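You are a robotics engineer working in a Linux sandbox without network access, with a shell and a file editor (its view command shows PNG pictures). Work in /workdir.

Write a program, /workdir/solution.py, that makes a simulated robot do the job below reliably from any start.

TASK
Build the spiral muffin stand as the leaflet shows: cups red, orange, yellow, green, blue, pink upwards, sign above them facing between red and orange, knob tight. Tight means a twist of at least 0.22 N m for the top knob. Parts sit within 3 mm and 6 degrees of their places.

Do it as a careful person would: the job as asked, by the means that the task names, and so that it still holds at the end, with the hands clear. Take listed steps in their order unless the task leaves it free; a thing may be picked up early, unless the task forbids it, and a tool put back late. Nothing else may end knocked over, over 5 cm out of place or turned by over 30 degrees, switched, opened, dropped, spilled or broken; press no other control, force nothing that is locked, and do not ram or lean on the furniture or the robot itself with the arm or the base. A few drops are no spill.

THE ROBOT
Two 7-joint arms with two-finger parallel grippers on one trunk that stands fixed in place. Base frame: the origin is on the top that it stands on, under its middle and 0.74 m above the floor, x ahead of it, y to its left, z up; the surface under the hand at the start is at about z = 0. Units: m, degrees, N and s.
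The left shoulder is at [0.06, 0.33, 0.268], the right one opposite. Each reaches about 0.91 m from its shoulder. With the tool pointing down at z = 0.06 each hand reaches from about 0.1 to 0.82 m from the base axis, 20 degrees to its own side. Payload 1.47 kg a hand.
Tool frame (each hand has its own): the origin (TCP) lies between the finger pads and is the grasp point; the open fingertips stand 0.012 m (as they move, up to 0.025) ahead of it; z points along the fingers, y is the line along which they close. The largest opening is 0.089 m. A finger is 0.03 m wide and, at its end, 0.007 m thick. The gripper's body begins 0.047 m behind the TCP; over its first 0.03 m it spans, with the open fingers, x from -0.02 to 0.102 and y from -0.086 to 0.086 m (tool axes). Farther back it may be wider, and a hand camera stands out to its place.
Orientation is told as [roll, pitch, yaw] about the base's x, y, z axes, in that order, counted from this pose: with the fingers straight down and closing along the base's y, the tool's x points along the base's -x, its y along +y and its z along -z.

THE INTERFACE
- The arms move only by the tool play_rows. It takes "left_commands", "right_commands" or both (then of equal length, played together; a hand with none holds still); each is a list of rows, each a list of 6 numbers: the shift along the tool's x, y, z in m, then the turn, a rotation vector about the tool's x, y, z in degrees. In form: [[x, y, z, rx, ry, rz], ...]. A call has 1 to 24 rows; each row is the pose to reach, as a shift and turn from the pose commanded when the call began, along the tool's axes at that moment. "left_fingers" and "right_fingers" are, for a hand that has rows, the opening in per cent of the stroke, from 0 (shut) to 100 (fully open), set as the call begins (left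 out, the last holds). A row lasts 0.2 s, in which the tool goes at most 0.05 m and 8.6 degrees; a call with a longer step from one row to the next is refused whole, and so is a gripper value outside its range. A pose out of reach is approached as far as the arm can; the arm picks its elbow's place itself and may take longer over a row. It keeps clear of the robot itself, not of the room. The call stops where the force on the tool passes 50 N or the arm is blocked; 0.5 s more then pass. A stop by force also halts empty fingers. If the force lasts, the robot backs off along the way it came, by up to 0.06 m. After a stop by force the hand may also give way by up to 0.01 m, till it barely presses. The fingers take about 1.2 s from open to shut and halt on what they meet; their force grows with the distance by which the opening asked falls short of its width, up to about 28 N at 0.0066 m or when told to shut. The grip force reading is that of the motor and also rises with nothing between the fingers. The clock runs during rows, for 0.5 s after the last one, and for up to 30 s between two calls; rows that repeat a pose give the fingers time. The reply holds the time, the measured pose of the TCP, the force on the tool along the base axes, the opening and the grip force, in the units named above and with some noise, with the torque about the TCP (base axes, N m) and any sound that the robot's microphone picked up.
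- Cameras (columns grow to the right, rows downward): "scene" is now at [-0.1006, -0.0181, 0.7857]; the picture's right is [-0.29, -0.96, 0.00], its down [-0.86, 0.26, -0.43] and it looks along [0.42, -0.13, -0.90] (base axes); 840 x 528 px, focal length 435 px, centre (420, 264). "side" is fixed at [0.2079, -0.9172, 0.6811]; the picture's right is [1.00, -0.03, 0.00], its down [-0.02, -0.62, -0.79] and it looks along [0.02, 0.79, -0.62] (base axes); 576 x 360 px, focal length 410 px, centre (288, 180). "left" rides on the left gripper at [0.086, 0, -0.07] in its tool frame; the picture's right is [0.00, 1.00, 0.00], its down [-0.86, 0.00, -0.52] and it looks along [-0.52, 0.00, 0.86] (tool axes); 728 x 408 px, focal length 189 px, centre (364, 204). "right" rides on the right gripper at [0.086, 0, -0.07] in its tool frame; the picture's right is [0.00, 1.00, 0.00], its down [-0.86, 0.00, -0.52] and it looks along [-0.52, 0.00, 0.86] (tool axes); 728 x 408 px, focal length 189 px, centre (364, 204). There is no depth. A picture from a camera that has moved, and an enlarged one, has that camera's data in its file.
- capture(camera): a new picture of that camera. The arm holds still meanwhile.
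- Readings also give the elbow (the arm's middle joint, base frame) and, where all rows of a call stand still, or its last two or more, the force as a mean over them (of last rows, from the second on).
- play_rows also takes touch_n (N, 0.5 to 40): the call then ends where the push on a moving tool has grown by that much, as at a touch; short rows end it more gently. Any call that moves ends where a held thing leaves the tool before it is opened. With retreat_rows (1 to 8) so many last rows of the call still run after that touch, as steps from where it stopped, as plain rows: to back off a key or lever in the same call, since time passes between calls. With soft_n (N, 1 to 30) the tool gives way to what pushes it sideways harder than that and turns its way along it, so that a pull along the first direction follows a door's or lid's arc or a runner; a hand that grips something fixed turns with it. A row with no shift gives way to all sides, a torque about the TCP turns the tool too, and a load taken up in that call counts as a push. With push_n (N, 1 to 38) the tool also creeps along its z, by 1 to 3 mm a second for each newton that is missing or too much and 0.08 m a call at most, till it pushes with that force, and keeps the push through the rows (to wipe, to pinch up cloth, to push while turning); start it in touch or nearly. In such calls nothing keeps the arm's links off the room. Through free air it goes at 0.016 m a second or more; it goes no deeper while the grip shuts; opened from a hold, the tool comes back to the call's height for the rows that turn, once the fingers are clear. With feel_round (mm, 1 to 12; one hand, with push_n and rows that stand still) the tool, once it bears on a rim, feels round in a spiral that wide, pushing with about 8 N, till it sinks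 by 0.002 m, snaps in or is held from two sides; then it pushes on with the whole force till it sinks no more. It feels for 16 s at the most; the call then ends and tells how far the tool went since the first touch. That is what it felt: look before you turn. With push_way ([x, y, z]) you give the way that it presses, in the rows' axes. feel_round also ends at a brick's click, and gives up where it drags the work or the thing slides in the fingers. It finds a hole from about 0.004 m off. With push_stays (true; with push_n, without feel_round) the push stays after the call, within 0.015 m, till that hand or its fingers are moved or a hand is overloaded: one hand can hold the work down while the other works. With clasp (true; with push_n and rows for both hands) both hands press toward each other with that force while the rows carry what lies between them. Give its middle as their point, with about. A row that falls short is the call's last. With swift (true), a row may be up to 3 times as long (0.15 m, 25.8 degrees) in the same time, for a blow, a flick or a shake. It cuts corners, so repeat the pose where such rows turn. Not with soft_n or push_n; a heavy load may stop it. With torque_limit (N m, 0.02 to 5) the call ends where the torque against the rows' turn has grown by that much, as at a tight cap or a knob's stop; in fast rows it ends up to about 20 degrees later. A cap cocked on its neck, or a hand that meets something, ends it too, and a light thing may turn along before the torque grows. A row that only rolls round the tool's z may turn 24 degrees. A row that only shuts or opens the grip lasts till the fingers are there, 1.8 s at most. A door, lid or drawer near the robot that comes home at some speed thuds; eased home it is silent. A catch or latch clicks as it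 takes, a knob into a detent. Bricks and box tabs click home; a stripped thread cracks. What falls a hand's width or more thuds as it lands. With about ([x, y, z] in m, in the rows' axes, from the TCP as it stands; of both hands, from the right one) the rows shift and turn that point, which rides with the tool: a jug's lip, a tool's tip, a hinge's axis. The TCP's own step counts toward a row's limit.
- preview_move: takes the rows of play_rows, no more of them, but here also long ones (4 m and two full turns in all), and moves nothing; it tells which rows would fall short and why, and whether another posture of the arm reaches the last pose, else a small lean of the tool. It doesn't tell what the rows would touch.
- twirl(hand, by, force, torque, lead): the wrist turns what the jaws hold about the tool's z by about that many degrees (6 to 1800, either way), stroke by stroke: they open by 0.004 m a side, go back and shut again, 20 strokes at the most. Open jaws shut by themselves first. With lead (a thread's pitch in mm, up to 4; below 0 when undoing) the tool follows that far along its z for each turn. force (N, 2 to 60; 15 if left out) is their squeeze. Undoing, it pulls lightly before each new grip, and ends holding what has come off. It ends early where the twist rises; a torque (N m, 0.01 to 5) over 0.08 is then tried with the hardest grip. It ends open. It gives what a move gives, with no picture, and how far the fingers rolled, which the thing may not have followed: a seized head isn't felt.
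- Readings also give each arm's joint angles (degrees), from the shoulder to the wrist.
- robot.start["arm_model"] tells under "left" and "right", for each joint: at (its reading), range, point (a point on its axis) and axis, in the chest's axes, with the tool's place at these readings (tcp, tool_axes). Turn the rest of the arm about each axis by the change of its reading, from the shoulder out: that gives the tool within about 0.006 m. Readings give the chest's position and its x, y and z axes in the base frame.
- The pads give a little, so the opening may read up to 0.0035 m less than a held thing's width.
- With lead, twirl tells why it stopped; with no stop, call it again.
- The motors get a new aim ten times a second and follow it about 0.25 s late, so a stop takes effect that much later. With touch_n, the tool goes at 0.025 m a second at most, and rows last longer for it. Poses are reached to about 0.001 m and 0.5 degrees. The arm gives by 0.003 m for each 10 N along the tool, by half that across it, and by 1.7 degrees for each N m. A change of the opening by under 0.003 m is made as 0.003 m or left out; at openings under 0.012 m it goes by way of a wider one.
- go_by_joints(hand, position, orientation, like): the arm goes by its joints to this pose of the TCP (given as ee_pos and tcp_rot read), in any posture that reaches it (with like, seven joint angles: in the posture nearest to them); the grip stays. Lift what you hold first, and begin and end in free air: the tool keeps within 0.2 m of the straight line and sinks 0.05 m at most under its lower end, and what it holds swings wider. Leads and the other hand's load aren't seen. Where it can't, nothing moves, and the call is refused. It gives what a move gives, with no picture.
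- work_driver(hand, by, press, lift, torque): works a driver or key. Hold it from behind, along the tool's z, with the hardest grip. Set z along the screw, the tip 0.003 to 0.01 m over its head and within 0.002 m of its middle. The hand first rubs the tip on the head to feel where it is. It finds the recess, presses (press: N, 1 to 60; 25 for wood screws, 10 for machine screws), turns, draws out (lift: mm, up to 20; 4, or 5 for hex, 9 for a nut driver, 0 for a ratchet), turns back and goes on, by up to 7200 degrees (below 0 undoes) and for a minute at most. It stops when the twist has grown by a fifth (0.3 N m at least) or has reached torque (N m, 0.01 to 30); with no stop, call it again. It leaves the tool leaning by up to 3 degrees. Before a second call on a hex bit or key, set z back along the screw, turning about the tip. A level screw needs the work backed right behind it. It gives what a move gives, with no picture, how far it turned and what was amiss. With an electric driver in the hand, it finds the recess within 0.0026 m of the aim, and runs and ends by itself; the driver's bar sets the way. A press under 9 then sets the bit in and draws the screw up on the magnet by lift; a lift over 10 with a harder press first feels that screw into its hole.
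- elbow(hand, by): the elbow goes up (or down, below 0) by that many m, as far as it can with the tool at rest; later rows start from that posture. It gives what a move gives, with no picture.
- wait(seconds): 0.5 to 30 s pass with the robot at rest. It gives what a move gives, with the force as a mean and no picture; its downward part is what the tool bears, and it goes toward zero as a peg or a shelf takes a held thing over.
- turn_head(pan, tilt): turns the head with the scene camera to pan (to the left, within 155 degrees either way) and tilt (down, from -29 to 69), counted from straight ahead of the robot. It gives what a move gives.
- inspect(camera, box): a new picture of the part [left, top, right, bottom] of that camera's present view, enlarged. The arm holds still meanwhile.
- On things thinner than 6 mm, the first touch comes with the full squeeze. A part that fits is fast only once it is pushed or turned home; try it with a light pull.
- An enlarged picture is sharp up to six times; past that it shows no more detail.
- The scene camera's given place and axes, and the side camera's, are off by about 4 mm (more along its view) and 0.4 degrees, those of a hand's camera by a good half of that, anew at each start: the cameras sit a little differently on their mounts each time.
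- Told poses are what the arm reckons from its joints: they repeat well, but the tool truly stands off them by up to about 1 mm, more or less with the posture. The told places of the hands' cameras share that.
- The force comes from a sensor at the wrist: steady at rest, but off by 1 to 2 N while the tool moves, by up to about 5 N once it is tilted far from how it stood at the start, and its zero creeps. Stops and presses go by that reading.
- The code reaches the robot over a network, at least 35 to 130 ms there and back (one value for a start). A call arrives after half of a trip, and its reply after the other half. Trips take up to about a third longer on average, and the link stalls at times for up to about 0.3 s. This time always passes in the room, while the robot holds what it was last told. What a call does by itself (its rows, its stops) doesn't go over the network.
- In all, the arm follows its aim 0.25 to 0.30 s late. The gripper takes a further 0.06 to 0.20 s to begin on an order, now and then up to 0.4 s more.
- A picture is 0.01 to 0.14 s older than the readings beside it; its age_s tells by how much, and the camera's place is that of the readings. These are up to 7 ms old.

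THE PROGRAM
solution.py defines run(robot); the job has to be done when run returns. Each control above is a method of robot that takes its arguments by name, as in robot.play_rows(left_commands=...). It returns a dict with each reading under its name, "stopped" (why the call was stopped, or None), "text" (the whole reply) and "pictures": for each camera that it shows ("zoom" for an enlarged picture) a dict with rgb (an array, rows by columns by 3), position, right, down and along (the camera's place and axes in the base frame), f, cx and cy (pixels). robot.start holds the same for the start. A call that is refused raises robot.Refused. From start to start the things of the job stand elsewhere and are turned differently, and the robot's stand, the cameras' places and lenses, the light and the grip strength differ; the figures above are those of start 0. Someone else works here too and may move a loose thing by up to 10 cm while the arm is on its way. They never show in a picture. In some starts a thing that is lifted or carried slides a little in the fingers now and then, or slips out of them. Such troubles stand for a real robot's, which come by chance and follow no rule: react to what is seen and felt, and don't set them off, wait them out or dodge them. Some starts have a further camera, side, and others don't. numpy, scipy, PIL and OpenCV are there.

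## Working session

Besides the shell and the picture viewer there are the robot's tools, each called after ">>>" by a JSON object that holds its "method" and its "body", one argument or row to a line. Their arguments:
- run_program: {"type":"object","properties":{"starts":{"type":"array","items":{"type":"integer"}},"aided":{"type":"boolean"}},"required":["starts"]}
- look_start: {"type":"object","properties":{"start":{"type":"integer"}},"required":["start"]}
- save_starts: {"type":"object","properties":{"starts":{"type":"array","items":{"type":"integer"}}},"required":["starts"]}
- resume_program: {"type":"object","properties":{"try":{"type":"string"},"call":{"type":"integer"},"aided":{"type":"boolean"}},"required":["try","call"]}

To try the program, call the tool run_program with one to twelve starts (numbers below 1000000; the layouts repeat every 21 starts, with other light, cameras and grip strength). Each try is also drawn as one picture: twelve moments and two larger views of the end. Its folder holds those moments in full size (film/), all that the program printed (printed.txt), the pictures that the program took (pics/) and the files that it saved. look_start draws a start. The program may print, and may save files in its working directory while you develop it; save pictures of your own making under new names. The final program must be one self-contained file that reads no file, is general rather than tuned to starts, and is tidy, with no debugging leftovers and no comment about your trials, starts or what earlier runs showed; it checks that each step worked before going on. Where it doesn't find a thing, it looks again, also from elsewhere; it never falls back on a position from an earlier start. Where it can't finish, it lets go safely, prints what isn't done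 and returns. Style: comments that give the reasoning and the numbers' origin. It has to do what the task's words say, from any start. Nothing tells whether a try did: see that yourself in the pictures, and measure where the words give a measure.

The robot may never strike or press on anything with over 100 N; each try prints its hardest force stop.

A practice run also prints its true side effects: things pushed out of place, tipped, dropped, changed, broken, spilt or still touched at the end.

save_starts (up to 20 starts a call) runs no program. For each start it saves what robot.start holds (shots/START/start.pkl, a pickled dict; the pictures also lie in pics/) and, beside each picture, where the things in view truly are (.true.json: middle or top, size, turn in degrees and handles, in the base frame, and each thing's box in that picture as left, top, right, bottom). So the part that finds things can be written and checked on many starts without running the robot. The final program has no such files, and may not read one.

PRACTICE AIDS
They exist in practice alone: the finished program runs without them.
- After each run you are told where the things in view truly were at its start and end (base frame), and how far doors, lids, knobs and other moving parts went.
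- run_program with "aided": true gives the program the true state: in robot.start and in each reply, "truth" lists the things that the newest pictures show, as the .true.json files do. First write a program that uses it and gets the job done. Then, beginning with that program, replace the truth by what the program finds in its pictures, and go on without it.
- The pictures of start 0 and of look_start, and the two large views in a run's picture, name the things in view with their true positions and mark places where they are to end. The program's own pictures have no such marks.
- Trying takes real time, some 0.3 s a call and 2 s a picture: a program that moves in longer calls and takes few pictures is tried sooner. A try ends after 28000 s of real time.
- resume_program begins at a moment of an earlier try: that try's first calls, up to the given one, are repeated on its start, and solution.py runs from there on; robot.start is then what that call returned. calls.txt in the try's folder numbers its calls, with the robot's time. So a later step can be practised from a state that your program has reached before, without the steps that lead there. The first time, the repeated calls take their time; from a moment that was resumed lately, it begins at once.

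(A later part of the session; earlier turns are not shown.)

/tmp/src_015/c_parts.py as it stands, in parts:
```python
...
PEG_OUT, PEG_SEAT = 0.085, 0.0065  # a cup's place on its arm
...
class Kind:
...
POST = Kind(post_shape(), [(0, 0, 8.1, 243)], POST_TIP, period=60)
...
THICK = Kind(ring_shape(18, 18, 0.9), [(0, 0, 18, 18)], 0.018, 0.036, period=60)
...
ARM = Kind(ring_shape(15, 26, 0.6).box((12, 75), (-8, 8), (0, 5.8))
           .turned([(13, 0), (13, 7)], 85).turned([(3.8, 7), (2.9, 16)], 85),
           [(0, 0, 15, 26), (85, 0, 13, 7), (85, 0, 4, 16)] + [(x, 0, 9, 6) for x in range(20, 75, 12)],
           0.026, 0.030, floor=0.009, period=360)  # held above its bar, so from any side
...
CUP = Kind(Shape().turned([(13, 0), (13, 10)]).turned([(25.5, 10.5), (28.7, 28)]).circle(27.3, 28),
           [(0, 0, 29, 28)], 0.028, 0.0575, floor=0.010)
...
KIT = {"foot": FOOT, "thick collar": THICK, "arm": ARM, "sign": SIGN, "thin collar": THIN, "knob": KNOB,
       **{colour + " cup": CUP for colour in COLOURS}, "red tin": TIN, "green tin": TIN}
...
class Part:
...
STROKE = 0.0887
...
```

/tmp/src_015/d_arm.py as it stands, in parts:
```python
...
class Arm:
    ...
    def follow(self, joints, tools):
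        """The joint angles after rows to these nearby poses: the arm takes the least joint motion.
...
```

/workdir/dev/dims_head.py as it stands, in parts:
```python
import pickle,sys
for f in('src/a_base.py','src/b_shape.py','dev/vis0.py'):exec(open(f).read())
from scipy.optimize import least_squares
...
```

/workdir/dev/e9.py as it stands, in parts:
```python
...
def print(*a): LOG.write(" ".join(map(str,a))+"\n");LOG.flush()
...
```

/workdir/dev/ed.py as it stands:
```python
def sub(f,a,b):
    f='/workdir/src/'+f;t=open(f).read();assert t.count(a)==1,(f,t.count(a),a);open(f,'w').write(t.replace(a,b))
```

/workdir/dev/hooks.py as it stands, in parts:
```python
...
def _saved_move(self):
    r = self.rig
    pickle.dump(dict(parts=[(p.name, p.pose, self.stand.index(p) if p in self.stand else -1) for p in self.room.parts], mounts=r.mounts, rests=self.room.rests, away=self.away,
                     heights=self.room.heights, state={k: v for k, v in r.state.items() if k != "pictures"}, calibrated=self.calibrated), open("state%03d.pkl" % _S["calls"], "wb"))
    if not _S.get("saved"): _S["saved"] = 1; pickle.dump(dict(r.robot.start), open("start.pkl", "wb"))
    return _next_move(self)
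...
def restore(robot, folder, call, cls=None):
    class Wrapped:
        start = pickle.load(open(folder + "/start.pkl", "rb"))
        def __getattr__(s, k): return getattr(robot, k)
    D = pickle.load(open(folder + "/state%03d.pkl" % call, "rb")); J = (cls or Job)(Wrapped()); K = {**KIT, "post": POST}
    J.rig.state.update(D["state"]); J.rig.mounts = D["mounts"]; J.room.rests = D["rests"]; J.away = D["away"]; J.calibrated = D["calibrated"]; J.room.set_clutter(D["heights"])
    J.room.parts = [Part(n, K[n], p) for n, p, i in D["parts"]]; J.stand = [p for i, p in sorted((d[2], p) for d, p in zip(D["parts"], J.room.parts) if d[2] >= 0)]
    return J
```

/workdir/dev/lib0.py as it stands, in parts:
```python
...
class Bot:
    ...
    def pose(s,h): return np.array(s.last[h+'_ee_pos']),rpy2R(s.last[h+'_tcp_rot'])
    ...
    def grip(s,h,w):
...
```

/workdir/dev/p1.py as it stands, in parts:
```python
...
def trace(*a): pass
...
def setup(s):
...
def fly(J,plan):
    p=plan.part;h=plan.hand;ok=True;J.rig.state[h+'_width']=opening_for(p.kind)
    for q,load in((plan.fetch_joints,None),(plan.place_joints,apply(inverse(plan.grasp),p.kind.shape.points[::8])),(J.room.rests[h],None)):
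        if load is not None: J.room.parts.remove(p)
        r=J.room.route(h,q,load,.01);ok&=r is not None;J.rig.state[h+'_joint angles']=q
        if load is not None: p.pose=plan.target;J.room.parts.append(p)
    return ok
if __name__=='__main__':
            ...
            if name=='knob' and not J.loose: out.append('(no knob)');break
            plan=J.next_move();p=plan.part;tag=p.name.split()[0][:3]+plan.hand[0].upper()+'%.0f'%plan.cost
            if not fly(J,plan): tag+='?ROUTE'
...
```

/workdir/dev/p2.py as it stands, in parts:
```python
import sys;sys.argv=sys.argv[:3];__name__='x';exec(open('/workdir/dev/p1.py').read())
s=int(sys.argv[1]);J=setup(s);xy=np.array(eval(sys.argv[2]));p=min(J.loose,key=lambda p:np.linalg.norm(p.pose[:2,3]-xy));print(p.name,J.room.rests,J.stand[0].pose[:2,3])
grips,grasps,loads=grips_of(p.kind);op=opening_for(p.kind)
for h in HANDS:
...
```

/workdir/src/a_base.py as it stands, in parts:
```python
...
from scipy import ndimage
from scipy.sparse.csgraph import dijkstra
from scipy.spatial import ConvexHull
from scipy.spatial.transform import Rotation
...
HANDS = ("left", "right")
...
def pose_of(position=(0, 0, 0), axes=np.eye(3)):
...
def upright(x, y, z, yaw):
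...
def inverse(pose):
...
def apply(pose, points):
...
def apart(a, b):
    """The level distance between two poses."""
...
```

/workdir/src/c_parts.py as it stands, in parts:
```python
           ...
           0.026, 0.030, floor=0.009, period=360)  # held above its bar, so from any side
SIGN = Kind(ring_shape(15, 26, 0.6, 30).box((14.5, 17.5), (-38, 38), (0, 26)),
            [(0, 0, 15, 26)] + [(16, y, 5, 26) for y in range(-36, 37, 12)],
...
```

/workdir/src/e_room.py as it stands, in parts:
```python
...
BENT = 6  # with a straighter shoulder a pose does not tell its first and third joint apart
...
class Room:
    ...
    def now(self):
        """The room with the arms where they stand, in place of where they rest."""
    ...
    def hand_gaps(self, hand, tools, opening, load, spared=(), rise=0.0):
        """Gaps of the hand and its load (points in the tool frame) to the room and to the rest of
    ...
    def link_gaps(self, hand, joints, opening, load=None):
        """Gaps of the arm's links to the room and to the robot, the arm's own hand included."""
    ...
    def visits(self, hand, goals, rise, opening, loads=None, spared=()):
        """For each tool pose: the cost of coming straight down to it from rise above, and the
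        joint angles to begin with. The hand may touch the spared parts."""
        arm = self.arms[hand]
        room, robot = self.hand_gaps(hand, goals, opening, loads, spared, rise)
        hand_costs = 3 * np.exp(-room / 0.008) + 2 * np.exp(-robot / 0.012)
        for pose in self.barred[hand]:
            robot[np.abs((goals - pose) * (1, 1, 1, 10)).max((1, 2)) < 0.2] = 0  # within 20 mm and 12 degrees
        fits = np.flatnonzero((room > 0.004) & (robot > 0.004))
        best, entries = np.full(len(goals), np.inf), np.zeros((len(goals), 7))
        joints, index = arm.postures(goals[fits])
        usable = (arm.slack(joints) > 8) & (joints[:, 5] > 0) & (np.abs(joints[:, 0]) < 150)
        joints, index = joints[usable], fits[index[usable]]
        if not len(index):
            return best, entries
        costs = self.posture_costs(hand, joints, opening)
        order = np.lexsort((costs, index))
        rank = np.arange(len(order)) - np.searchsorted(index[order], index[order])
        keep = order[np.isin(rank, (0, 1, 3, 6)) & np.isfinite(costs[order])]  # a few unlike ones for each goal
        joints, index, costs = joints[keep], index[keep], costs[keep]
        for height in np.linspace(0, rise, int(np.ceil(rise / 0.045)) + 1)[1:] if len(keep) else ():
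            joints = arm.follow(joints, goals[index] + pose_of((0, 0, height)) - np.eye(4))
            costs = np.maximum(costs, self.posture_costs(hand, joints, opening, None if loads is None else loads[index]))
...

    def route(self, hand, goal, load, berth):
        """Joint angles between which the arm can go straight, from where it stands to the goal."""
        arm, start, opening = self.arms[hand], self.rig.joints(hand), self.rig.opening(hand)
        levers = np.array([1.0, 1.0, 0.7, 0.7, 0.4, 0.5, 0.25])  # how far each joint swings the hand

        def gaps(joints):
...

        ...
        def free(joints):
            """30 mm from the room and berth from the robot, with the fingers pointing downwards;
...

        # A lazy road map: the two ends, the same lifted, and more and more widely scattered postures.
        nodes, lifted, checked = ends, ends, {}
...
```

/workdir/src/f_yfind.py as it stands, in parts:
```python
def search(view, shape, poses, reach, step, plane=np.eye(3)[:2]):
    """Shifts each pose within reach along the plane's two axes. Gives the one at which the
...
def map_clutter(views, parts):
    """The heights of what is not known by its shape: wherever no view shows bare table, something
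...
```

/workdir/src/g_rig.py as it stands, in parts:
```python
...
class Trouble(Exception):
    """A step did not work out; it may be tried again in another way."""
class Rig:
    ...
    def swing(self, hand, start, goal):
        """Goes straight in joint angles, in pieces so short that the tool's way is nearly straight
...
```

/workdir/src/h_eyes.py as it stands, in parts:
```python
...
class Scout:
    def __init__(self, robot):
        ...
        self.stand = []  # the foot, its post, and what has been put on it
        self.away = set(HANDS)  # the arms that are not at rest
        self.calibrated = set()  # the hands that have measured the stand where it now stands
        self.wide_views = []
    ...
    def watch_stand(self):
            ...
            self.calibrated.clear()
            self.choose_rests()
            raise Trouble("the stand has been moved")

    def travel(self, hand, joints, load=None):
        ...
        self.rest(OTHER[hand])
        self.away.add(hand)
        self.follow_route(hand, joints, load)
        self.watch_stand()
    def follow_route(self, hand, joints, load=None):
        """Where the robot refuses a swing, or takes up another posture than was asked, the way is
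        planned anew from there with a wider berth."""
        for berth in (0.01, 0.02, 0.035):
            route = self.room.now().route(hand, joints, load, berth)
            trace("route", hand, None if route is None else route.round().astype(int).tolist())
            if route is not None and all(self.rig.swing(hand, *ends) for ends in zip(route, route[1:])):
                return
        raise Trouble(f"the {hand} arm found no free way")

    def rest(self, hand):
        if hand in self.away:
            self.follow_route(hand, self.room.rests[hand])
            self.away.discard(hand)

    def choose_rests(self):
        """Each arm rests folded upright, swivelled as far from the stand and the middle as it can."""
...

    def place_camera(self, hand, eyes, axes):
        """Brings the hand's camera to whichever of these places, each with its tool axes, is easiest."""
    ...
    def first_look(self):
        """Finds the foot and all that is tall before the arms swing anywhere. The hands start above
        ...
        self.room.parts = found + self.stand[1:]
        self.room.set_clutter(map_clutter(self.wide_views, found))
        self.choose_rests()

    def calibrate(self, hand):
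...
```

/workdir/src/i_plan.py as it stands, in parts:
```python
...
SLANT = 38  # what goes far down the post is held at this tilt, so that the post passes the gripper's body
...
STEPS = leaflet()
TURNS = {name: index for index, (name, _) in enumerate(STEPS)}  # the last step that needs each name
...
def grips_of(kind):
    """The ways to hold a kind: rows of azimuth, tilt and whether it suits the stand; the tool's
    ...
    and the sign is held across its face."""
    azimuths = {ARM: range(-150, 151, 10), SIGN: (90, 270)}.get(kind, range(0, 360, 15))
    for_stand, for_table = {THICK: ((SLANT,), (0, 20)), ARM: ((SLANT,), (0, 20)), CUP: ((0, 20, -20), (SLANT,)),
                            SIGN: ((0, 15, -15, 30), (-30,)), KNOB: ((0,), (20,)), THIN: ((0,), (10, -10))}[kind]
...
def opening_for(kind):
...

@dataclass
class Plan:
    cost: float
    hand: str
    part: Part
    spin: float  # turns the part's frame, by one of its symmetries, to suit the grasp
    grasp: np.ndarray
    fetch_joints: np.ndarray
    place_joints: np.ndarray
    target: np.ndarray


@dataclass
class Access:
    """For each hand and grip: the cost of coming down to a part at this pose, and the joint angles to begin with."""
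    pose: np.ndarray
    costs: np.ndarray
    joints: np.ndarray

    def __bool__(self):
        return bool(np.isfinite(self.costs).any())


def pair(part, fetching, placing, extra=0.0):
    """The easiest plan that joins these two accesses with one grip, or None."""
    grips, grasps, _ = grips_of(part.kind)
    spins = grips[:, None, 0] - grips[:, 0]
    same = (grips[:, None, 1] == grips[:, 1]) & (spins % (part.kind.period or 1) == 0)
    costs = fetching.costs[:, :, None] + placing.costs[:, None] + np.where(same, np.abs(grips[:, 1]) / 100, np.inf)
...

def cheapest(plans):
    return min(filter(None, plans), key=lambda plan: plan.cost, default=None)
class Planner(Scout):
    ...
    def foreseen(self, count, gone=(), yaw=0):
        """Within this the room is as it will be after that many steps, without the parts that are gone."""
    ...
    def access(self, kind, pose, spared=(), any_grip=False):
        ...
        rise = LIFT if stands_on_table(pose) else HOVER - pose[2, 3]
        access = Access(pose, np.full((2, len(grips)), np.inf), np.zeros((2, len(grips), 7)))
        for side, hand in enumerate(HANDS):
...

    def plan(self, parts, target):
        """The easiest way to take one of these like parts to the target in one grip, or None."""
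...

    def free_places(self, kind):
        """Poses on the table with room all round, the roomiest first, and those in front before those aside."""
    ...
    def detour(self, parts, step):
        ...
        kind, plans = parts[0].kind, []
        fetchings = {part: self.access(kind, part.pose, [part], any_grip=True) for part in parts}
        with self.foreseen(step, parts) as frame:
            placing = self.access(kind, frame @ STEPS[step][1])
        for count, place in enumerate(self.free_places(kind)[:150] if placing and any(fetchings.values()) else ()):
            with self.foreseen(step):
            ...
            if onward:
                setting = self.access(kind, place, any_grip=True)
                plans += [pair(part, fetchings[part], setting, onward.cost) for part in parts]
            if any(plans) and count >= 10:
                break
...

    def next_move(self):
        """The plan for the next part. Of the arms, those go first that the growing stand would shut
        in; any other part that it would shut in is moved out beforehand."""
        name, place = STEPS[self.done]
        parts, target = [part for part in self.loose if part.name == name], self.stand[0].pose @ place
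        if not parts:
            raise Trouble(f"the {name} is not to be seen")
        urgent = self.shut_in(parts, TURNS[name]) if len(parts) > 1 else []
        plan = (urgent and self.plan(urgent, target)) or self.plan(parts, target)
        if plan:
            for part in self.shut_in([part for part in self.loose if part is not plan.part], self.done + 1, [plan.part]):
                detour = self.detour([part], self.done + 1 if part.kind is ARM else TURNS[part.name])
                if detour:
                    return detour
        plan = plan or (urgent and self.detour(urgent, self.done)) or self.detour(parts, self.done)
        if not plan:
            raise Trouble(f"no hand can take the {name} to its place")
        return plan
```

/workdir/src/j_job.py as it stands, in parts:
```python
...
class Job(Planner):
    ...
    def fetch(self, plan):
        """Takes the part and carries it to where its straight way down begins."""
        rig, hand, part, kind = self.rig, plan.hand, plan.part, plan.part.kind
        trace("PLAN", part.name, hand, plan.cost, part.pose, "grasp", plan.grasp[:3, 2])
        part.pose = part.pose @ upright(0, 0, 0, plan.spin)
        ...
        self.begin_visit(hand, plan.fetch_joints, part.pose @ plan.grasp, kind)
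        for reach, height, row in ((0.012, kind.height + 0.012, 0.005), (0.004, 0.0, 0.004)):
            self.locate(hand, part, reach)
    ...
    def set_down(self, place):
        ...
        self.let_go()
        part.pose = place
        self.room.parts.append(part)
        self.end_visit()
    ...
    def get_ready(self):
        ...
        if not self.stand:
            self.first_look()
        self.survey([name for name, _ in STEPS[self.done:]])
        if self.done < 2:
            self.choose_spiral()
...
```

```bash
cd /workdir; python - <<'E'
exec(open('/workdir/dev/ed.py').read())
sub('h_eyes.py','''        self.away = set(HANDS)  # the arms that are not at rest
''','')
sub('h_eyes.py','''        self.away.add(hand)
''','')
sub('h_eyes.py','''        if hand in self.away:
            self.follow_route(hand, self.room.rests[hand])
            self.away.discard(hand)
''','''        if np.abs(self.rig.joints(hand) - self.room.rests[hand]).max() > 10:
            self.follow_route(hand, self.room.rests[hand])
''')
t=open('/workdir/src/h_eyes.py').read();i=t.index('    def choose_rests');j=t.index('    def place_camera')
t=t[:i]+'''    def choose_rests(self, shunned=None):
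        """Each arm rests folded upright, swivelled as far as it can from the middle and the stand,
        or with its shoulder as far as it can from the shunned part."""
        self.room.rests = dict(self.room.rests)
        for hand, arm in self.rig.arms.items():
            joints = np.array([(swivel, -20, 0, 55, 0, 145, 0) for swivel in np.arange(-150.0, 151, 15)])
            frames = arm.frames(joints)
            balls = arm.balls(frames)[:, arm.links > 0, :2]
            space = np.minimum(np.linalg.norm(balls - self.stand[0].pose[:2, 3], axis=2), np.abs(balls[..., 1]) + 0.1).min(1)
            if shunned:
                space = 0.3 * space + np.linalg.norm(balls - shunned.pose[:2, 3], axis=2).min(1)
            clear = np.minimum(self.room.hand_gaps(hand, frames[:, 7], STROKE, None)[0], self.room.link_gaps(hand, joints, STROKE)[0])
            self.room.rests[hand] = joints[np.argmax(space + 10 * clear.clip(None, 0.035) - np.abs(joints[:, 0]) / 10000)]

'''+t[j:]
open('/workdir/src/h_eyes.py','w').write(t)
sub('c_parts.py','''SIGN = Kind(''','''BAR = Kind(ARM.shape, ARM.bulk, 0.0058, 0.016, floor=0.0015, period=360, middle=0.05)  # an arm held by its bar
SIGN = Kind(''')
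sub('i_plan.py','SIGN: (90, 270)}','BAR: (0, 180), SIGN: (90, 270)}')
sub('i_plan.py','{THICK: ((SLANT,), (0, 20)), ARM: ((SLANT,), (0, 20)), CUP','{THICK: ((SLANT,), (0, 20)), ARM: ((SLANT,), (0, 20)), BAR: ((), (0, 10, -10)), CUP')
sub('i_plan.py','''    part: Part
    spin''','''    part: Part
    kind: Kind  # tells how it is held
    spin''')
sub('i_plan.py','''    target: np.ndarray

''','''    target: np.ndarray
    rests: dict

''')
t=open('/workdir/src/i_plan.py').read();i=t.index('@dataclass\nclass Access');j=t.index('def cheapest')
t=t[:i]+'''@dataclass
class Access:
    """For each hand and grip: the cost of coming down to a part at this pose, and the joint angles to begin with."""
    kind: Kind
    pose: np.ndarray
    rests: dict
    costs: np.ndarray
    joints: np.ndarray

    def __bool__(self):
        return bool(np.isfinite(self.costs).any())


def pair(part, fetching, placing, extra=0.0):
    """The easiest plan that joins these two accesses with one grip, or None."""
    kind, (grips, grasps, _) = fetching.kind, grips_of(fetching.kind)
    spins = grips[:, None, 0] - grips[:, 0]
    same = (grips[:, None, 1] == grips[:, 1]) & (spins % (kind.period or 1) == 0)
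    costs = fetching.costs[:, :, None] + placing.costs[:, None] + np.where(same, np.abs(grips[:, 1]) / 100, np.inf)
    costs += np.abs(fetching.joints[:, :, None] - placing.joints[:, None]).sum(3) / 1000 + extra
    side, i, j = best = np.unravel_index(costs.argmin(), costs.shape)
    if np.isinf(costs[best]):
        return None
    return Plan(costs[best], HANDS[side], part, kind, spins[i, j], grasps[j],
                fetching.joints[side, i], placing.joints[side, j], placing.pose, fetching.rests)


'''+t[j:]
t=t.replace('Access(pose, np.full','Access(kind, pose, self.room.rests, np.full')
i=t.index('    def plan(');j=t.index('    def free_places(')
t=t[:i]+'''    def fetchings(self, part):
        """All accesses to a loose part, with any grip."""
        kinds = (ARM, BAR) if part.kind is ARM else (part.kind,)
        return filter(None, (self.access(kind, part.pose, [part], any_grip=True) for kind in kinds))

    def direct(self, parts, step):
        """The easiest way to take one of these like parts to its place on the stand in one grip, or None."""
        placing = self.access(parts[0].kind, self.stand[0].pose @ STEPS[step][1], parts[:len(parts) == 1])
        return cheapest(pair(part, self.access(part.kind, part.pose, [part]), placing) for part in parts if placing)

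    def somehow(self, planning, parts, step):
        """Plans with the arms at their usual rests, and failing that with them turned away from a part."""
        for shunned in (None, *parts) if parts else ():
            self.choose_rests(shunned)
            plan = planning([shunned] if shunned else parts, step)
            if plan:
                return plan
        return None

    def shut_in(self, parts, count, gone=()):
        """Those of the parts that no hand could take any more after that many steps."""
        self.choose_rests()
        found = []
        for part in (part for part in parts if apart(part.pose, self.stand[0].pose) < 0.3):
            with self.foreseen(count, [*gone, *(other for other in self.loose if TURNS[other.name] < TURNS[part.name])]):
                if not any(self.fetchings(part)):
                    found.append(part)
        return found

'''+t[j:]
t=t.replace('''        fetchings = {part: self.access(kind, part.pose, [part], any_grip=True) for part in parts}
''','''        fetchings = [(part, fetching) for part in parts for fetching in self.fetchings(part)]
''').replace('if placing and any(fetchings.values()) else','if placing and fetchings else').replace('''                setting = self.access(kind, place, any_grip=True)
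                plans += [pair(part, fetchings[part], setting, onward.cost) for part in parts]
''','''                plans += [pair(part, fetching, self.access(fetching.kind, place, any_grip=True), onward.cost)
                          for part, fetching in fetchings]
''')
i=t.index('    def next_move(')
t=t[:i]+'''    def next_move(self):
        """The plan for the next part. Of the arms, those go first that the growing stand would shut
        in; any other part that it would shut in is moved out beforehand."""
        step, name = self.done, STEPS[self.done][0]
        parts = [part for part in self.loose if part.name == name]
        if not parts:
            raise Trouble(f"the {name} is not to be seen")
        urgent = self.shut_in(parts, TURNS[name]) if len(parts) > 1 else []
        plan = self.somehow(self.direct, urgent, step) or self.somehow(self.direct, parts, step)
        if plan:
            for part in self.shut_in([part for part in self.loose if part is not plan.part], step + 1, [plan.part]):
                detour = self.somehow(self.detour, [part], step + 1 if part.kind is ARM else TURNS[part.name])
                if detour:
                    return detour
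        plan = plan or self.somehow(self.detour, urgent, step) or self.somehow(self.detour, parts, step)
        if not plan:
            raise Trouble(f"no hand can take the {name} to its place")
        return plan
'''
open('/workdir/src/i_plan.py','w').write(t)
sub('j_job.py','''rig, hand, part, kind = self.rig, plan.hand, plan.part, plan.part.kind
''','''rig, hand, part, kind = self.rig, plan.hand, plan.part, plan.kind
        self.room.rests, part.kind = plan.rests, kind
''')
sub('j_job.py','''        part.pose = place
''','''        part.pose, part.kind = place, KIT[part.name]
''')
sub('j_job.py','''            self.first_look()
''','''            self.first_look()
        self.choose_rests()
''')
sub('h_eyes.py','''map_clutter(self.wide_views, found))
        self.choose_rests()
''','''map_clutter(self.wide_views, found))
''')
sub('h_eyes.py','''            self.choose_rests()
            raise''','''            raise''')
sub('j_job.py','(0.012, kind.height + 0.012, 0.005)','(0.012, max(kind.height + 0.012, 0.03), 0.005)')
E
sed -i 's/away=self.away,//; s/J.away = D\["away"\]; //' dev/hooks.py
python - <<'E'
t=open('/workdir/dev/p1.py').read()
t=t.replace("p=plan.part;h=plan.hand;ok=True;J.rig.state[h+'_width']=opening_for(p.kind)","p=plan.part;h=plan.hand;ok=True;J.rig.state[h+'_width']=opening_for(plan.kind);J.room.rests=plan.rests")
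t=t.replace("ok&=r is not None;","ok&=r is not None\n        if r is None and V: print('route',h,J.rig.joints(h).round(),q.round(),load is not None);pickle.dump((h,J.rig.joints(h),q,load,J.rig.state[h+'_width'],J.room.rests,[(o.name,o.pose) for o in J.room.parts]),open(f'/tmp/route{s}.pkl','wb'))\n        ")
t=t.replace("plan.hand[0].upper()","'b'*(plan.kind is BAR)+plan.hand[0].upper()")
open('/workdir/dev/p1.py','w').write(t)
E
export OMP_NUM_THREADS=1 OPENBLAS_NUM_THREADS=1; python build.py dev; (timeout 570 python dev/p1.py "[18,14,5,1]" v > /tmp/p0.txt 2>&1 &  timeout 570 python dev/p1.py "[3,7,13,15]" v > /tmp/p1.txt 2>&1; wait); cat /tmp/p0.txt /tmp/p1.txt
```

```text
1822 lines
18 thiL2 armR1 armL1 armR1 armR2 armL2 !! no hand can take the arm to its place[(array([ 0.091, -0.012]), 76, False)] place True 58s
route right [111. -34. -22. 172. 133.  -3.  30.] [-28.  23.  25. 118.  38.  50.  59.] True
14 thiL3 armR1 armR1 armR2 armR3 armR4 [armR8?ROUTE] armR2 redR2 oraR1 yelR1 greR2 bluR3 pinR1 sigR2 [thiR3] thiR1 knoL2 75s
route left [ 31. -33.  45. 165.  19.  80. -16.] [ 27.  23.  36.  74.   1. 123.  23.] True
5 thiR2 armR2 armR2 armL2 armR2 armL2 armL3?ROUTE redL1 oraR2 yelR1 greR2 bluR3 pinR1 sigL1 thiR1 knoL2 71s
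1 thiL3 armL2 armL2 armL3 armL2 armR2 armL5 redL3 [bluR5] oraL2 yelL1 greL2 bluL2 pinL4 sigL3 thiL2 [knoR3] knoL2 81s
3 [thiR3] thiR2 armR2 armL2 armL2 armL2 armR2 armR2 redL1 oraL2 yelL1 greL2 bluL2 pinL2 sigL1 thiL1 knoL2 66s
route right [ -6.  65.  78. 130. -46.  35. 131.] [25. 33. 40. 67. 17. 92. 82.] True
7 thiL2 armR2 armL2 armL2 armR2?ROUTE armL2 armL4 redL1 oraL2 yelL1 greL2 bluL3 pinL1 sigR1 thiL2 knoR2 68s
route left [-90. -20.   0.  55.   0. 145.   0.] [-18. -66. 107.  97.  27.  73. -82.] False
13 thiR3 armR2 armL1 armR2 armL2 armL2?ROUTE armL3 redL1 oraR1 yelR1 greR2 bluL2 pinR1 sigL1 thiL2 knoL2 79s
route left [-120.  -20.    0.   55.    0.  145.    0.] [101.  24. -74. 139. -24.  40. -65.] False
route left [101.  24. -74. 139. -24.  40. -65.] [-22.  25.  92.  95. -23. 124.   3.] True
15 thiL2 armL2 armR2 armL2 armL2 armL2?ROUTE armL2 redL1 oraL2 yelL1 greL2 bluL2 pinL1 sigL1 thiL2 knoL2 72s
```

```bash
cd /workdir; cat > dev/p3.py <<'E'
import sys;__name__='x';A=sys.argv[1];exec(open('/workdir/dev/p1.py').read())
for s in eval(A):
    J=setup(s);h,a,b,load,w,rests,P=pickle.load(open(f'/tmp/route{s}.pkl','rb'));K={**KIT,'post':POST}
    J.room.parts=[Part(n,K[n],p) for n,p in P];J.room.rests=rests;J.rig.state[h+'_joint angles']=a;J.rig.state[h+'_width']=w;arm=J.rig.arms[h]
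    print(s,h)
    for q in (a,b):
        L=[q[None]]
        for k in range(6): L.append(arm.follow(L[-1],arm.frames(L[-1])[:,7]+pose_of((0,0,.03))-np.eye(4)))
        L=np.concatenate(L);T=arm.frames(L)[:,7];print('  ',T[0,:3,3].round(3),q.round())
        print('    ',*[(g*1e3).round().astype(int) for g in (*J.room.hand_gaps(h,T,w,load),*J.room.link_gaps(h,L,w,load))],L[:,1].round())
    t=time.time();print('  ',[J.room.route(h,b,load,.01) is not None for _ in range(3)],time.time()-t)
E
python dev/p3.py "[14,5,7,13,15]"; sed -i 's/^grips,grasps,loads=grips_of(p.kind);op=opening_for(p.kind)/K=BAR if p.kind is ARM else p.kind;grips,grasps,loads=grips_of(K);op=opening_for(K)/; s/^    for i in np.flatnonzero.*/    print((room0*1e3).round(),(rob0*1e3).round())\n&/' dev/p2.py;  python dev/p2.py 18 "(.091,-.012)"
```

```text
14 right
   [ 0.078 -0.055  0.093] [111. -34. -22. 172. 133.  -3.  30.]
     [5 5 5 5 5 5 5] [ 6  7 20 38 40 40 40] [40 40 40 40 40 40 40] [25 30 40 40 40 40 35] [-34. -43. -50. -54. -56. -57. -57.]
   [ 0.56  -0.25   0.093] [-28.  23.  25. 118.  38.  50.  59.]
     [40 40 40 40 40 40 40] [40 40 40 40 40 40 40] [40 40 40 40 40 40 40] [40 40 40 40 40 40 40] [23. 20. 16. 14. 11.  9.  8.]
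   [False, False, True] 4.942164897918701
5 left
   [0.084 0.225 0.093] [ 31. -33.  45. 165.  19.  80. -16.]
     [40 40 40 40 40 40 40] [40 40 40 40 40 40 40] [ 24  24  25  33  39  10 -15] [17 16 16 16 10  0 -6] [-33. -38. -43. -45. -47. -48. -48.]
   [ 0.268 -0.021  0.341] [ 27.  23.  36.  74.   1. 123.  23.]
     [40 40 40 40 40 40 40] [40 40 40 40 40 40 40] [40 40 40 40 40 40 40] [40 40 40 40 40 40 40] [ 23.  24.  27.  32. 360. 360. 360.]
   [False, True, True] 4.234294414520264
7 right
   [0.113 0.161 0.093] [ -6.  65.  78. 130. -46.  35. 131.]
     [ 29  29  29  29  25  -1 -25] [ 39  24  16  16   0 -16 -26] [40 40 40 40 40 40 40] [40 40 40 40 40 40 40] [65. 64. 63. 63. 62. 61. 60.]
   [0.299 0.197 0.341] [25. 33. 40. 67. 17. 92. 82.]
     [40 40 40 40 40 40 40] [40 40 40 40 40 40 40] [40 40 40 40 40 40 40] [40 40 40 40 40 40 40] [ 33.  35.  37.  43. 360. 360. 360.]
   [False, True, False] 5.3375468254089355
13 left
   [0.06  0.488 0.64 ] [-90. -20.   0.  55.   0. 145.   0.]
     [40 40 40 40 40 40 40] [40 40 40 40 40 40 40] [40 40 40 40 40 40 40] [40 40 40 40 40 40 40] [-20. 360. 360. 360. 360. 360. 360.]
   [ 0.001 -0.183  0.093] [-18. -66. 107.  97.  27.  73. -82.]
     [40 40 40 40 40 40 40] [ 34  19  10   3 -11 -22 -29] [40 40 40 40 40 40 40] [34 28 22 17 11  6  1] [-66. -64. -62. -60. -58. -57. -55.]
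   [False, True, True] 34.2263548374176
15 left
   [0.464 0.245 0.093] [101.  24. -74. 139. -24.  40. -65.]
     [21 21 21 21 21 21 21] [40 40 40 40 40 40 40] [40 40 40 40 40 40 40] [40 40 40 40 40 40 40] [24. 19. 15. 15. 19. 21. 23.]
   [0.293 0.091 0.341] [-22.  25.  92.  95. -23. 124.   3.]
     [40 40 40 40 40 40 40] [40 40 40 40 40 40 40] [40 40 40 40 40 40  7] [40 40 40 40 40 35  8] [25. 24. 24. 24. 25. 28. 33.]
   [True, False, True] 5.1855549812316895
arm {'left': array([-105.,  -20.,    0.,   55.,    0.,  145.,    0.]), 'right': array([-105.,  -20.,    0.,   55.,    0.,  145.,    0.])} [0.29 0.  ]
left hand ok 0 with load 0 final 0 best load gap 0.011
[21. 21. 23. 22. 22. 23.] [-15. -10. -30.  -1.  -3. -21.]
right hand ok 0 with load 0 final 0 best load gap 0.011
[21. 21. 23. 22. 22. 23.] [-15. -10. -30.  -1.  -3. -21.]
```

```bash
cd /workdir; python - <<'E'
exec(open('/workdir/dev/ed.py').read())
sub('c_parts.py','BAR = Kind(ARM.shape, ARM.bulk, 0.0058, 0.016, floor=0.0015, period=360, middle=0.05)  # an arm held by its bar','ARM_END = Kind(ARM.shape, ARM.bulk, 0.007, 0.026, floor=0.0015, period=360, middle=PEG_OUT)  # held by its disc')
t=open('/workdir/src/i_plan.py').read().replace('BAR','ARM_END')
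i=t.index('    def shut_in(');j=t.index('    def free_places(')
t=t[:i]+'''    def cramped(self, parts, count, limit, gone=()):
        """Those of the parts that would cost more than the limit to take after that many steps."""
        self.choose_rests()
        found = []
        for part in (part for part in parts if apart(part.pose, self.stand[0].pose) < 0.3):
            with self.foreseen(count, [*gone, *(other for other in self.loose if TURNS[other.name] < TURNS[part.name])]):
                if not any(fetching.costs.min() < limit for fetching in self.fetchings(part)):
                    found.append(part)
        return found

'''+t[j:]
t=t.replace('self.shut_in(parts, TURNS[name])','self.cramped(parts, TURNS[name], 2)').replace('self.shut_in([part for part in self.loose if part is not plan.part], step + 1, [plan.part])','self.cramped([part for part in self.loose if part is not plan.part], step + 1, 4, [plan.part])')
open('/workdir/src/i_plan.py','w').write(t)
t=open('/workdir/src/e_room.py').read();i=t.index('        # A lazy road map')
t=t[:i]+'''        def passable(a, b):
            """Coarsely first, as most ways fail; then at every 1.5 degrees."""
            way = np.linspace(a, b, int(np.linalg.norm((b - a) * levers) / 1.5) + 3)
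            return free(way[4::8]).all() and free(way).all() if len(way) > 16 else free(way).all()

        def grow(tree):
            """Adds branches to a tree of ways: short moves of the tool, mostly upwards, with some
            change of posture, each as far as it is free."""
            stems = [tree[i] for i in (len(tree) * self.random.random(12) ** 0.5).astype(int)]
            roots = np.array([stem[-1] for stem in stems])
            tools = arm.frames(roots)[:, 7]
            tools[:, :3, 3] += self.random.normal((0, 0, 0.05), (0.05, 0.05, 0.03), (12, 3))
            aims = arm.follow(roots + self.random.normal(0, 10, roots.shape), tools)
            aims = np.where(aims < 360, aims, roots + self.random.normal(0, 20, roots.shape))
            ways = np.linspace(roots, roots + (aims - roots).clip(-30, 30), 21, axis=1)
            reached = np.cumprod(free(ways.reshape(-1, 7)).reshape(12, -1), axis=1).sum(1) - 1
            return [stem + [way[last]] for stem, way, last in zip(stems, ways, reached) if last > 6 and abs(way[last, 1]) > BENT]

        # Two trees of ways grow from the ends till a straight way joins them; then corners are cut.
        trees, new = ([[start]], [[goal]]), [[start]]
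        for side in itertools.islice(itertools.cycle((0, 1)), 60):
            for branch in new:
                nearest = min(trees[1 - side], key=lambda other: np.linalg.norm((other[-1] - branch[-1]) * levers))
                if passable(branch[-1], nearest[-1]):
                    way, cut = (branch + nearest[::-1])[::1 - 2 * side], [0]
                    while cut[-1] < len(way) - 1:
                        further = range(len(way) - 1, cut[-1] + 1, -1)
                        cut.append(next((i for i in further if passable(way[cut[-1]], way[i])), cut[-1] + 1))
                    return np.array(way)[cut]
            new = grow(trees[1 - side])
            trees[1 - side].extend(new)
        return None
'''
open('/workdir/src/e_room.py','w').write(t)
sub('a_base.py','from scipy.sparse.csgraph import dijkstra\n','')
E
sed -i 's/BAR/ARM_END/g' dev/p1.py dev/p2.py; sed -i 's/^    for q in (a,b):/    for q in ():/; s/\[J.room.route(h,b,load,.01) is not None for _ in range(3)\]/[(lambda r:None if r is None else len(r))(J.room.route(h,b,load,.01)) for _ in range(6)]/' dev/p3.py; export OMP_NUM_THREADS=1 OPENBLAS_NUM_THREADS=1; python dev/p3.py "[14,5,7,13,15]" & python dev/p1.py "[18,14]" v; wait
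```

```text
18 thiL2 armR1 armL1 armR1 armR2 armL2 [armbR4] armR1 redL1 oraR2 yelR1 [thiL4] greL3 bluL1 pinR1 sigL1 thiR1 knoR2 67s
14 thiL3 armR1 armR1 armR2 armR3 armR4 [armbR3] armR1 redR2 oraR1 yelR1 greR2 bluR3 pinR1 sigR2 [thiR3] thiR1 knoL2 59s
14 right
   [None, None, None, None, None, None] 32.40719962120056
5 left
   [4, 4, 6, 4, 4, 4] 2.8029375076293945
7 right
   [5, 4, 4, 4, 4, 4] 7.010686159133911
13 left
   [4, None, None, 5, 5, 4] 26.362985134124756
15 left
   [4, 6, 5, 5, 4, 4] 6.5268943309783936
```

```bash
cd /workdir; python - <<'E'
exec(open('/workdir/dev/ed.py').read())
sub('e_room.py','''    def route(self, hand, goal, load, berth):
        """Joint angles between which the arm can go straight, from where it stands to the goal."""
        arm, start, opening = self.arms[hand], self.rig.joints(hand), self.rig.opening(hand)
''','''    def route(self, hand, start, goal, opening, load=None, berth=0.01):
        """Joint angles between which the arm can go straight, from the start to the goal; or None."""
        arm = self.arms[hand]
''')
sub('e_room.py','''        hand_costs = 3 * np.exp(-room / 0.008) + 2 * np.exp(-robot / 0.012)
''','''        overhung = np.minimum(*self.hand_gaps(hand, goals, opening, loads, spared, rise + 0.12)) < 0  # hard to get at
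        hand_costs = 3 * np.exp(-room / 0.008) + 2 * np.exp(-robot / 0.012) + 0.7 * overhung
''')
sub('h_eyes.py','''        for berth in (0.01, 0.02, 0.035):
            route = self.room.now().route(hand, joints, load, berth)
            trace("route", hand, None if route is None else route.round().astype(int).tolist())
            if route is not None and all(self.rig.swing(hand, *ends) for ends in zip(route, route[1:])):
                return
''','''        berth = 0.01
        for _ in range(4):
            route = self.room.now().route(hand, self.rig.joints(hand), joints, self.rig.opening(hand), load, berth)
            trace("route", hand, None if route is None else route.round().astype(int).tolist())
            if route is not None:
                if all(self.rig.swing(hand, *ends) for ends in zip(route, route[1:])):
                    return
                berth += 0.01
''')
sub('i_plan.py','''    def next_move(self):
        """The plan for the next part. Of''','''    def best_move(self):
        """The plan for the next part. Of''')
open('/workdir/src/i_plan.py','a').write('''
    def next_move(self):
        """The best move for which the arm also finds its ways to the part and on from there."""
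        for _ in range(6):
            plan = self.best_move()
            room, load = copy.copy(self.room), apply(inverse(plan.grasp), plan.kind.shape.points[::8])
            room.parts, room.rests = [part for part in room.parts if part is not plan.part], plan.rests
            if room.route(plan.hand, plan.fetch_joints, plan.place_joints, opening_for(plan.kind), load) is not None:
                return plan
            self.room.barred[plan.hand].append(plan.part.pose @ upright(0, 0, 0, plan.spin) @ plan.grasp)
        raise Trouble(f"no way was found for the {plan.part.name}")
''')
sub('i_plan.py','finds its ways to the part and on from there.','finds a way with the part in its hand.')
E
sed -i "s/r=J.room.route(h,q,load,.01)/r=J.room.route(h,J.rig.joints(h),q,opening_for(plan.kind),load)/" dev/p1.py; export OMP_NUM_THREADS=1 OPENBLAS_NUM_THREADS=1; (python dev/p1.py "range(100,140,2)" > /tmp/p0.txt 2>&1 &  python dev/p1.py "range(101,140,2)" > /tmp/p1.txt 2>&1 &) ; grep -e "in hand" -e "line up" -e seat runs/017_start0/log.txt | cut -c13-130; grep -B3 TROUBLE runs/017_start9/log.txt | cut -c1-200
```

```text
n hand thick collar [0.19 -0.27 -0.42 mm -0.01 -0.15 0.00] 0.8207 0.0348 TRUE(0.4 -0.0 -0.0 y0.5)
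ine up thick collar [0.45 1.09 -0.42 mm 0.00 0.00 0.13] 0.9543 0.9074
seat thick collar [-0.12 0.08 -0.16 mm 0.00 -0.10 0.20] 0.9628 TRUE(1.4 0.7 0.4 y0.3)
in hand arm [-0.36 0.02 -0.17 mm 0.08 -0.07 -0.29] 0.5819 0.0296 TRUE(1.0 -1.9 -0.1 y0.3)
line up arm [-0.39 -1.23 0.25 mm 0.00 0.00 -0.02] 0.9133 0.956
seat arm [-0.20 0.30 -0.05 mm -0.00 1.24 0.05] 0.7092 TRUE(1.5 1.3 -1.3 y0.3)
in hand arm [0.16 -0.38 -0.37 mm -0.03 0.20 0.21] 0.681 0.0296 TRUE(1.2 1.0 0.4 y0.4)
line up arm [1.10 1.40 0.09 mm 0.00 0.00 -0.20] 0.8411 0.8579
seat arm [-0.39 0.17 -0.34 mm -0.00 -0.04 0.00] 0.5627 TRUE(-0.2 -0.1 -1.1 y0.5)
in hand arm [0.60 -0.13 -0.04 mm 0.01 -0.07 -0.09] 0.5599 0.0296 TRUE(1.6 1.3 0.1 y-0.7)
line up arm [-1.08 -1.65 -0.34 mm 0.00 0.00 0.03] 0.9034 0.9514
seat arm [-0.20 0.20 -0.23 mm -0.00 0.98 0.24] 0.597 TRUE(1.4 1.0 -0.7 y0.5)
in hand arm [0.88 0.27 0.22 mm -0.00 0.07 0.14] 0.4808 0.0299 TRUE(-1.6 -0.1 0.3 y-0.5)
line up arm [-0.29 0.02 -0.34 mm 0.00 0.00 0.04] 0.9156 0.9161
seat arm [-0.01 0.46 -0.42 mm -0.00 0.65 -1.03] 0.5395 TRUE(1.6 2.6 -0.7 y-1.6)
in hand arm [1.08 -0.13 -0.47 mm 0.01 0.09 -0.11] 0.6676 0.0296 TRUE(-0.0 -0.2 0.3 y0.5)
line up arm [0.81 1.39 -0.27 mm 0.00 0.00 0.08] 0.9368 0.8313
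seat arm [-0.00 -0.35 -0.32 mm 0.00 1.47 0.30] 0.5681 TRUE(1.1 0.4 -0.7 y0.3)
in hand arm [0.83 -0.50 -0.22 mm 0.02 -0.12 -0.45] 0.5531 0.0296 TRUE(-0.3 0.8 0.1 y-0.7)
line up arm [-0.63 -1.54 -0.58 mm 0.00 0.00 0.02] 0.948 0.8688
seat arm [-0.11 -0.20 -0.83 mm -0.00 0.79 -0.19] 0.615 TRUE(1.4 1.3 -1.4 y0.3)
in hand red cup [0.71 -0.23 -0.55 mm -0.01 0.04 0.00] 0.8108 0.0559 TRUE(0.4 -0.0 0.1 y0.0)
line up red cup [0.29 2.41 -0.88 mm 0.00 0.00 0.60] 0.9286 0.9355
seat red cup [0.66 0.22 -0.18 mm -0.01 1.00 -0.00] 0.8121 TRUE(1.7 -0.3 0.1 y0.0)
in hand orange cup [-0.21 0.43 0.46 mm 0.01 -0.20 -0.00] 0.8403 0.0568 TRUE(1.4 0.4 0.5 y0.0)
line up orange cup [0.80 0.81 -0.29 mm 0.00 0.00 0.26] 0.9 0.7722
seat orange cup [-0.47 -0.17 -0.33 mm 0.24 1.18 0.00] 0.869 TRUE(1.6 0.1 -1.3 y0.0)
in hand yellow cup [-0.07 -1.16 -0.33 mm 0.01 0.04 -0.00] 0.5781 0.0571 TRUE(-0.6 1.2 0.0 y0.0)
line up yellow cup [0.63 -0.58 -0.33 mm 0.00 0.00 -0.26] 0.878 0.7968
seat yellow cup [0.02 0.99 -0.92 mm 0.11 1.58 -0.00] 0.8249 TRUE(0.3 0.7 -0.8 y0.0)
in hand green cup [0.43 -0.55 0.27 mm -0.02 0.42 -0.00] 0.6109 0.0576 TRUE(0.9 -0.9 0.5 y0.0)
line up green cup [0.43 -0.54 0.93 mm 0.00 0.00 -0.07] 0.9067 0.8112
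seat green cup [-0.46 1.84 -1.80 mm 0.63 1.45 -0.00] 0.802 TRUE(1.1 -0.7 -2.1 y0.0)
in hand blue cup [-0.15 -0.19 -0.72 mm -0.00 -0.00 0.00] 0.855 0.0571 TRUE(0.4 0.1 -0.2 y0.0)
line up blue cup [-2.51 0.18 -0.24 mm 0.00 0.00 -0.00] 0.9326 0.875
seat blue cup [-0.01 0.36 -1.29 mm 0.10 1.24 0.00] 0.8548 TRUE(0.8 -0.5 -1.0 y0.0)
in hand pink cup [-0.04 0.57 -0.35 mm 0.04 -0.17 -0.00] 0.4947 0.0564 TRUE(1.2 -0.8 0.0 y0.0)
line up pink cup [-0.17 1.29 -0.60 mm 0.00 0.00 0.69] 0.781 0.7688
seat pink cup [-0.63 0.14 -0.03 mm -0.31 1.46 0.00] 0.9038 TRUE(1.0 1.6 -1.3 y0.0)
in hand sign [-1.13 1.30 -1.13 mm 0.07 0.07 0.04] 0.7775 0.0328 TRUE(0.6 -1.5 -0.1 y-0.4)
line up sign [0.33 0.47 0.00 mm 0.00 0.00 0.04] 0.84 0.8242
seat sign [-0.30 0.01 -1.10 mm 0.00 0.32 0.14] 0.8239 TRUE(1.5 1.2 -1.0 y0.3)
in hand thin collar [0.36 1.11 -0.39 mm 0.01 0.07 -0.00] 0.7381 0.0287 TRUE(0.9 -0.3 0.4 y0.3)
line up thin collar [-0.02 0.03 -0.30 mm 0.00 0.00 -0.30] 0.8089 0.691
seat thin collar [-0.13 0.05 -1.40 mm 0.00 -0.24 0.10] 0.7765 TRUE(1.7 0.8 -0.7 y-0.4)
in hand knob [0.06 -0.22 -0.04 mm 0.00 0.18 -0.00] 0.7204 0.034 
line up knob [0.93 1.22 -1.10 mm 0.00 0.00 -0.17] 0.7611 0.7282
seat knob [0.16 0.07 -0.61 mm -0.00 0.28 0.00] 0.4353 
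 170.8 #115 route right [[-15, -20, 0, 55, 0, 145, 0], [41, -37, 29, 153, -4, 92, -35], [40, -29, 32, 160, -4, 78, -29]]
 175.5 #120 locate arm <162.7 -219.6 0.0 y135.3 l0.0> 0.895 0.799 moved [0.17 -1.22 0.00 mm 0.00 0.00 0.24] TRUE(-1.2 -0.5 0.0 y-0.3)
 178.9 #122 locate arm <166.4 -223.0 0.0 y131.3 l0.0> 0.1071 0 moved [-4.98 -0.24 0.00 mm 0.00 0.00 -4.07] TRUE(-63.1 20.8 0.0 y6.7)
 178.9 #122 TROUBLE the arm is not where it was seen
```

```bash
cd /workdir; for s in 0 9 5 18; do python - <<E
import re
L=open('runs/017_start$s/log.txt').read().split('\n');out=[];cur=None
for l in L:
    if ' line up ' in l: cur=[l.split(' line up ')[1].split(' [')[0][:6],0,0,0,0];out.append(cur)
    m=re.search(r'(feel|run) ([\d.]+) \[(\S+) (\S+) (\S+)\]',l)
    if m and cur:
        cur[1]+=1;cur[2]=max(cur[2],round((float(m[3])**2+float(m[4])**2)**.5,1));cur[3]=max(cur[3],float(m[5]));cur[4]=round(float(m[2])*1e3,1)
print($s,' | '.join(' '.join(map(str,c)) for c in out))
E
done; grep -A14 "line up red" runs/017_start0/log.txt | cut -c8-100
```

```text
0 thick  18 2.5 4.3 21.6 | arm 40 3.6 9.6 39.4 | arm 17 3.8 3.5 65.8 | arm 17 1.7 3.5 91.6 | arm 17 2.9 3.5 117.8 | arm 16 1.8 5.2 142.6 | arm 16 0.4 3.5 168.5 | red cu 13 0.9 2.8 44.2 | orange 11 0.6 2.9 70.9 | yellow 9 0.4 2.3 95.7 | green  8 0.4 1.4 123.0 | blue c 9 0.5 2.1 147.9 | pink c 11 2.5 2.4 173.0 | sign 13 1.6 1.4 193.9 | thin c 6 1.5 2.6 220.4 | knob 1 0.5 1.2 243.1
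9 thick  18 4.0 3.5 22.2 | arm 19 2.6 3.7 39.9 | arm 19 1.9 4.3 66.1 | arm 17 3.0 3.8 91.5 | arm 19 2.5 3.6 117.2 | arm 37 3.7 9.2 143.6 | arm 17 2.6 3.5 168.7 | red cu 9 2.0 2.4 45.2 | orange 12 0.7 2.6 69.7 | yellow 9 0.4 2.2 96.6 | green  10 0.8 2.3 122.4 | blue c 10 0.8 2.6 148.5 | pink c 11 1.1 2.8 173.9 | sign 15 1.9 3.3 194.3 | thin c 8 3.2 7.0 220.0 | knob 1 0.4 0 243.3
5 thick  18 2.2 4.8 22.1 | arm 18 2.9 5.8 39.9 | arm 16 2.3 3.7 66.1 | arm 17 3.3 2.8 91.5 | arm 17 3.5 3.5 117.3 | arm 16 2.3 4.9 143.3
18 thick  19 3.0 4.1 22.0 | arm 19 0.8 5.4 39.8 | arm 19 1.0 4.3 65.6 | arm 18 2.3 4.0 91.6 | arm 17 0.7 3.5 117.4 | arm 16 2.5 3.4 143.6
#432 line up red cup [0.29 2.41 -0.88 mm 0.00 0.00 0.60] 0.9286 0.9355
#436   run 0.04926 [0.3 -0.1 0.4] [-0.17 0.02 0.09] 
#437   feel 0.04806 [0.2 0.2 0.2] [-0.22 0.02 0.1]
#438   feel 0.04696 [0.1 0.5 0] [-0.24 0.02 0.13]
#439   feel 0.04706 [-0.1 0.3 0.1] [-0.23 -0.01 0.12]
#440   feel 0.04616 [-0.5 -0.1 0.2] [-0.21 0 0.1]
#441   feel 0.04576 [-0.2 -0.1 1.3] [-0.2 0.03 0.11]
#442   feel 0.04546 [0.2 0 0.8] [-0.2 0.01 0.11]
#443   feel 0.04496 [-0.4 0 1.7] [-0.18 0.04 0.1]
#444   feel 0.04476 [-0.7 -0.3 1.6] [-0.18 0.02 0.1]
#445   feel 0.04436 [-0.1 0.9 2.8] [-0.19 0.09 0.09]
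#446   feel 0.04416 [0.3 0.2 2.8] [-0.17 0.04 0.09]
#447   feel 0.04416 [0.5 0.3 2.8] [-0.2 0.04 0.1]
#448   feel 0.04417 [0.1 -0.2 2.8] [-0.24 0.09 0.12]
#451 seat red cup [0.66 0.22 -0.18 mm -0.01 1.00 -0.00] 0.8121 TRUE(1.7 -0.3 0.1 y0.0)
```

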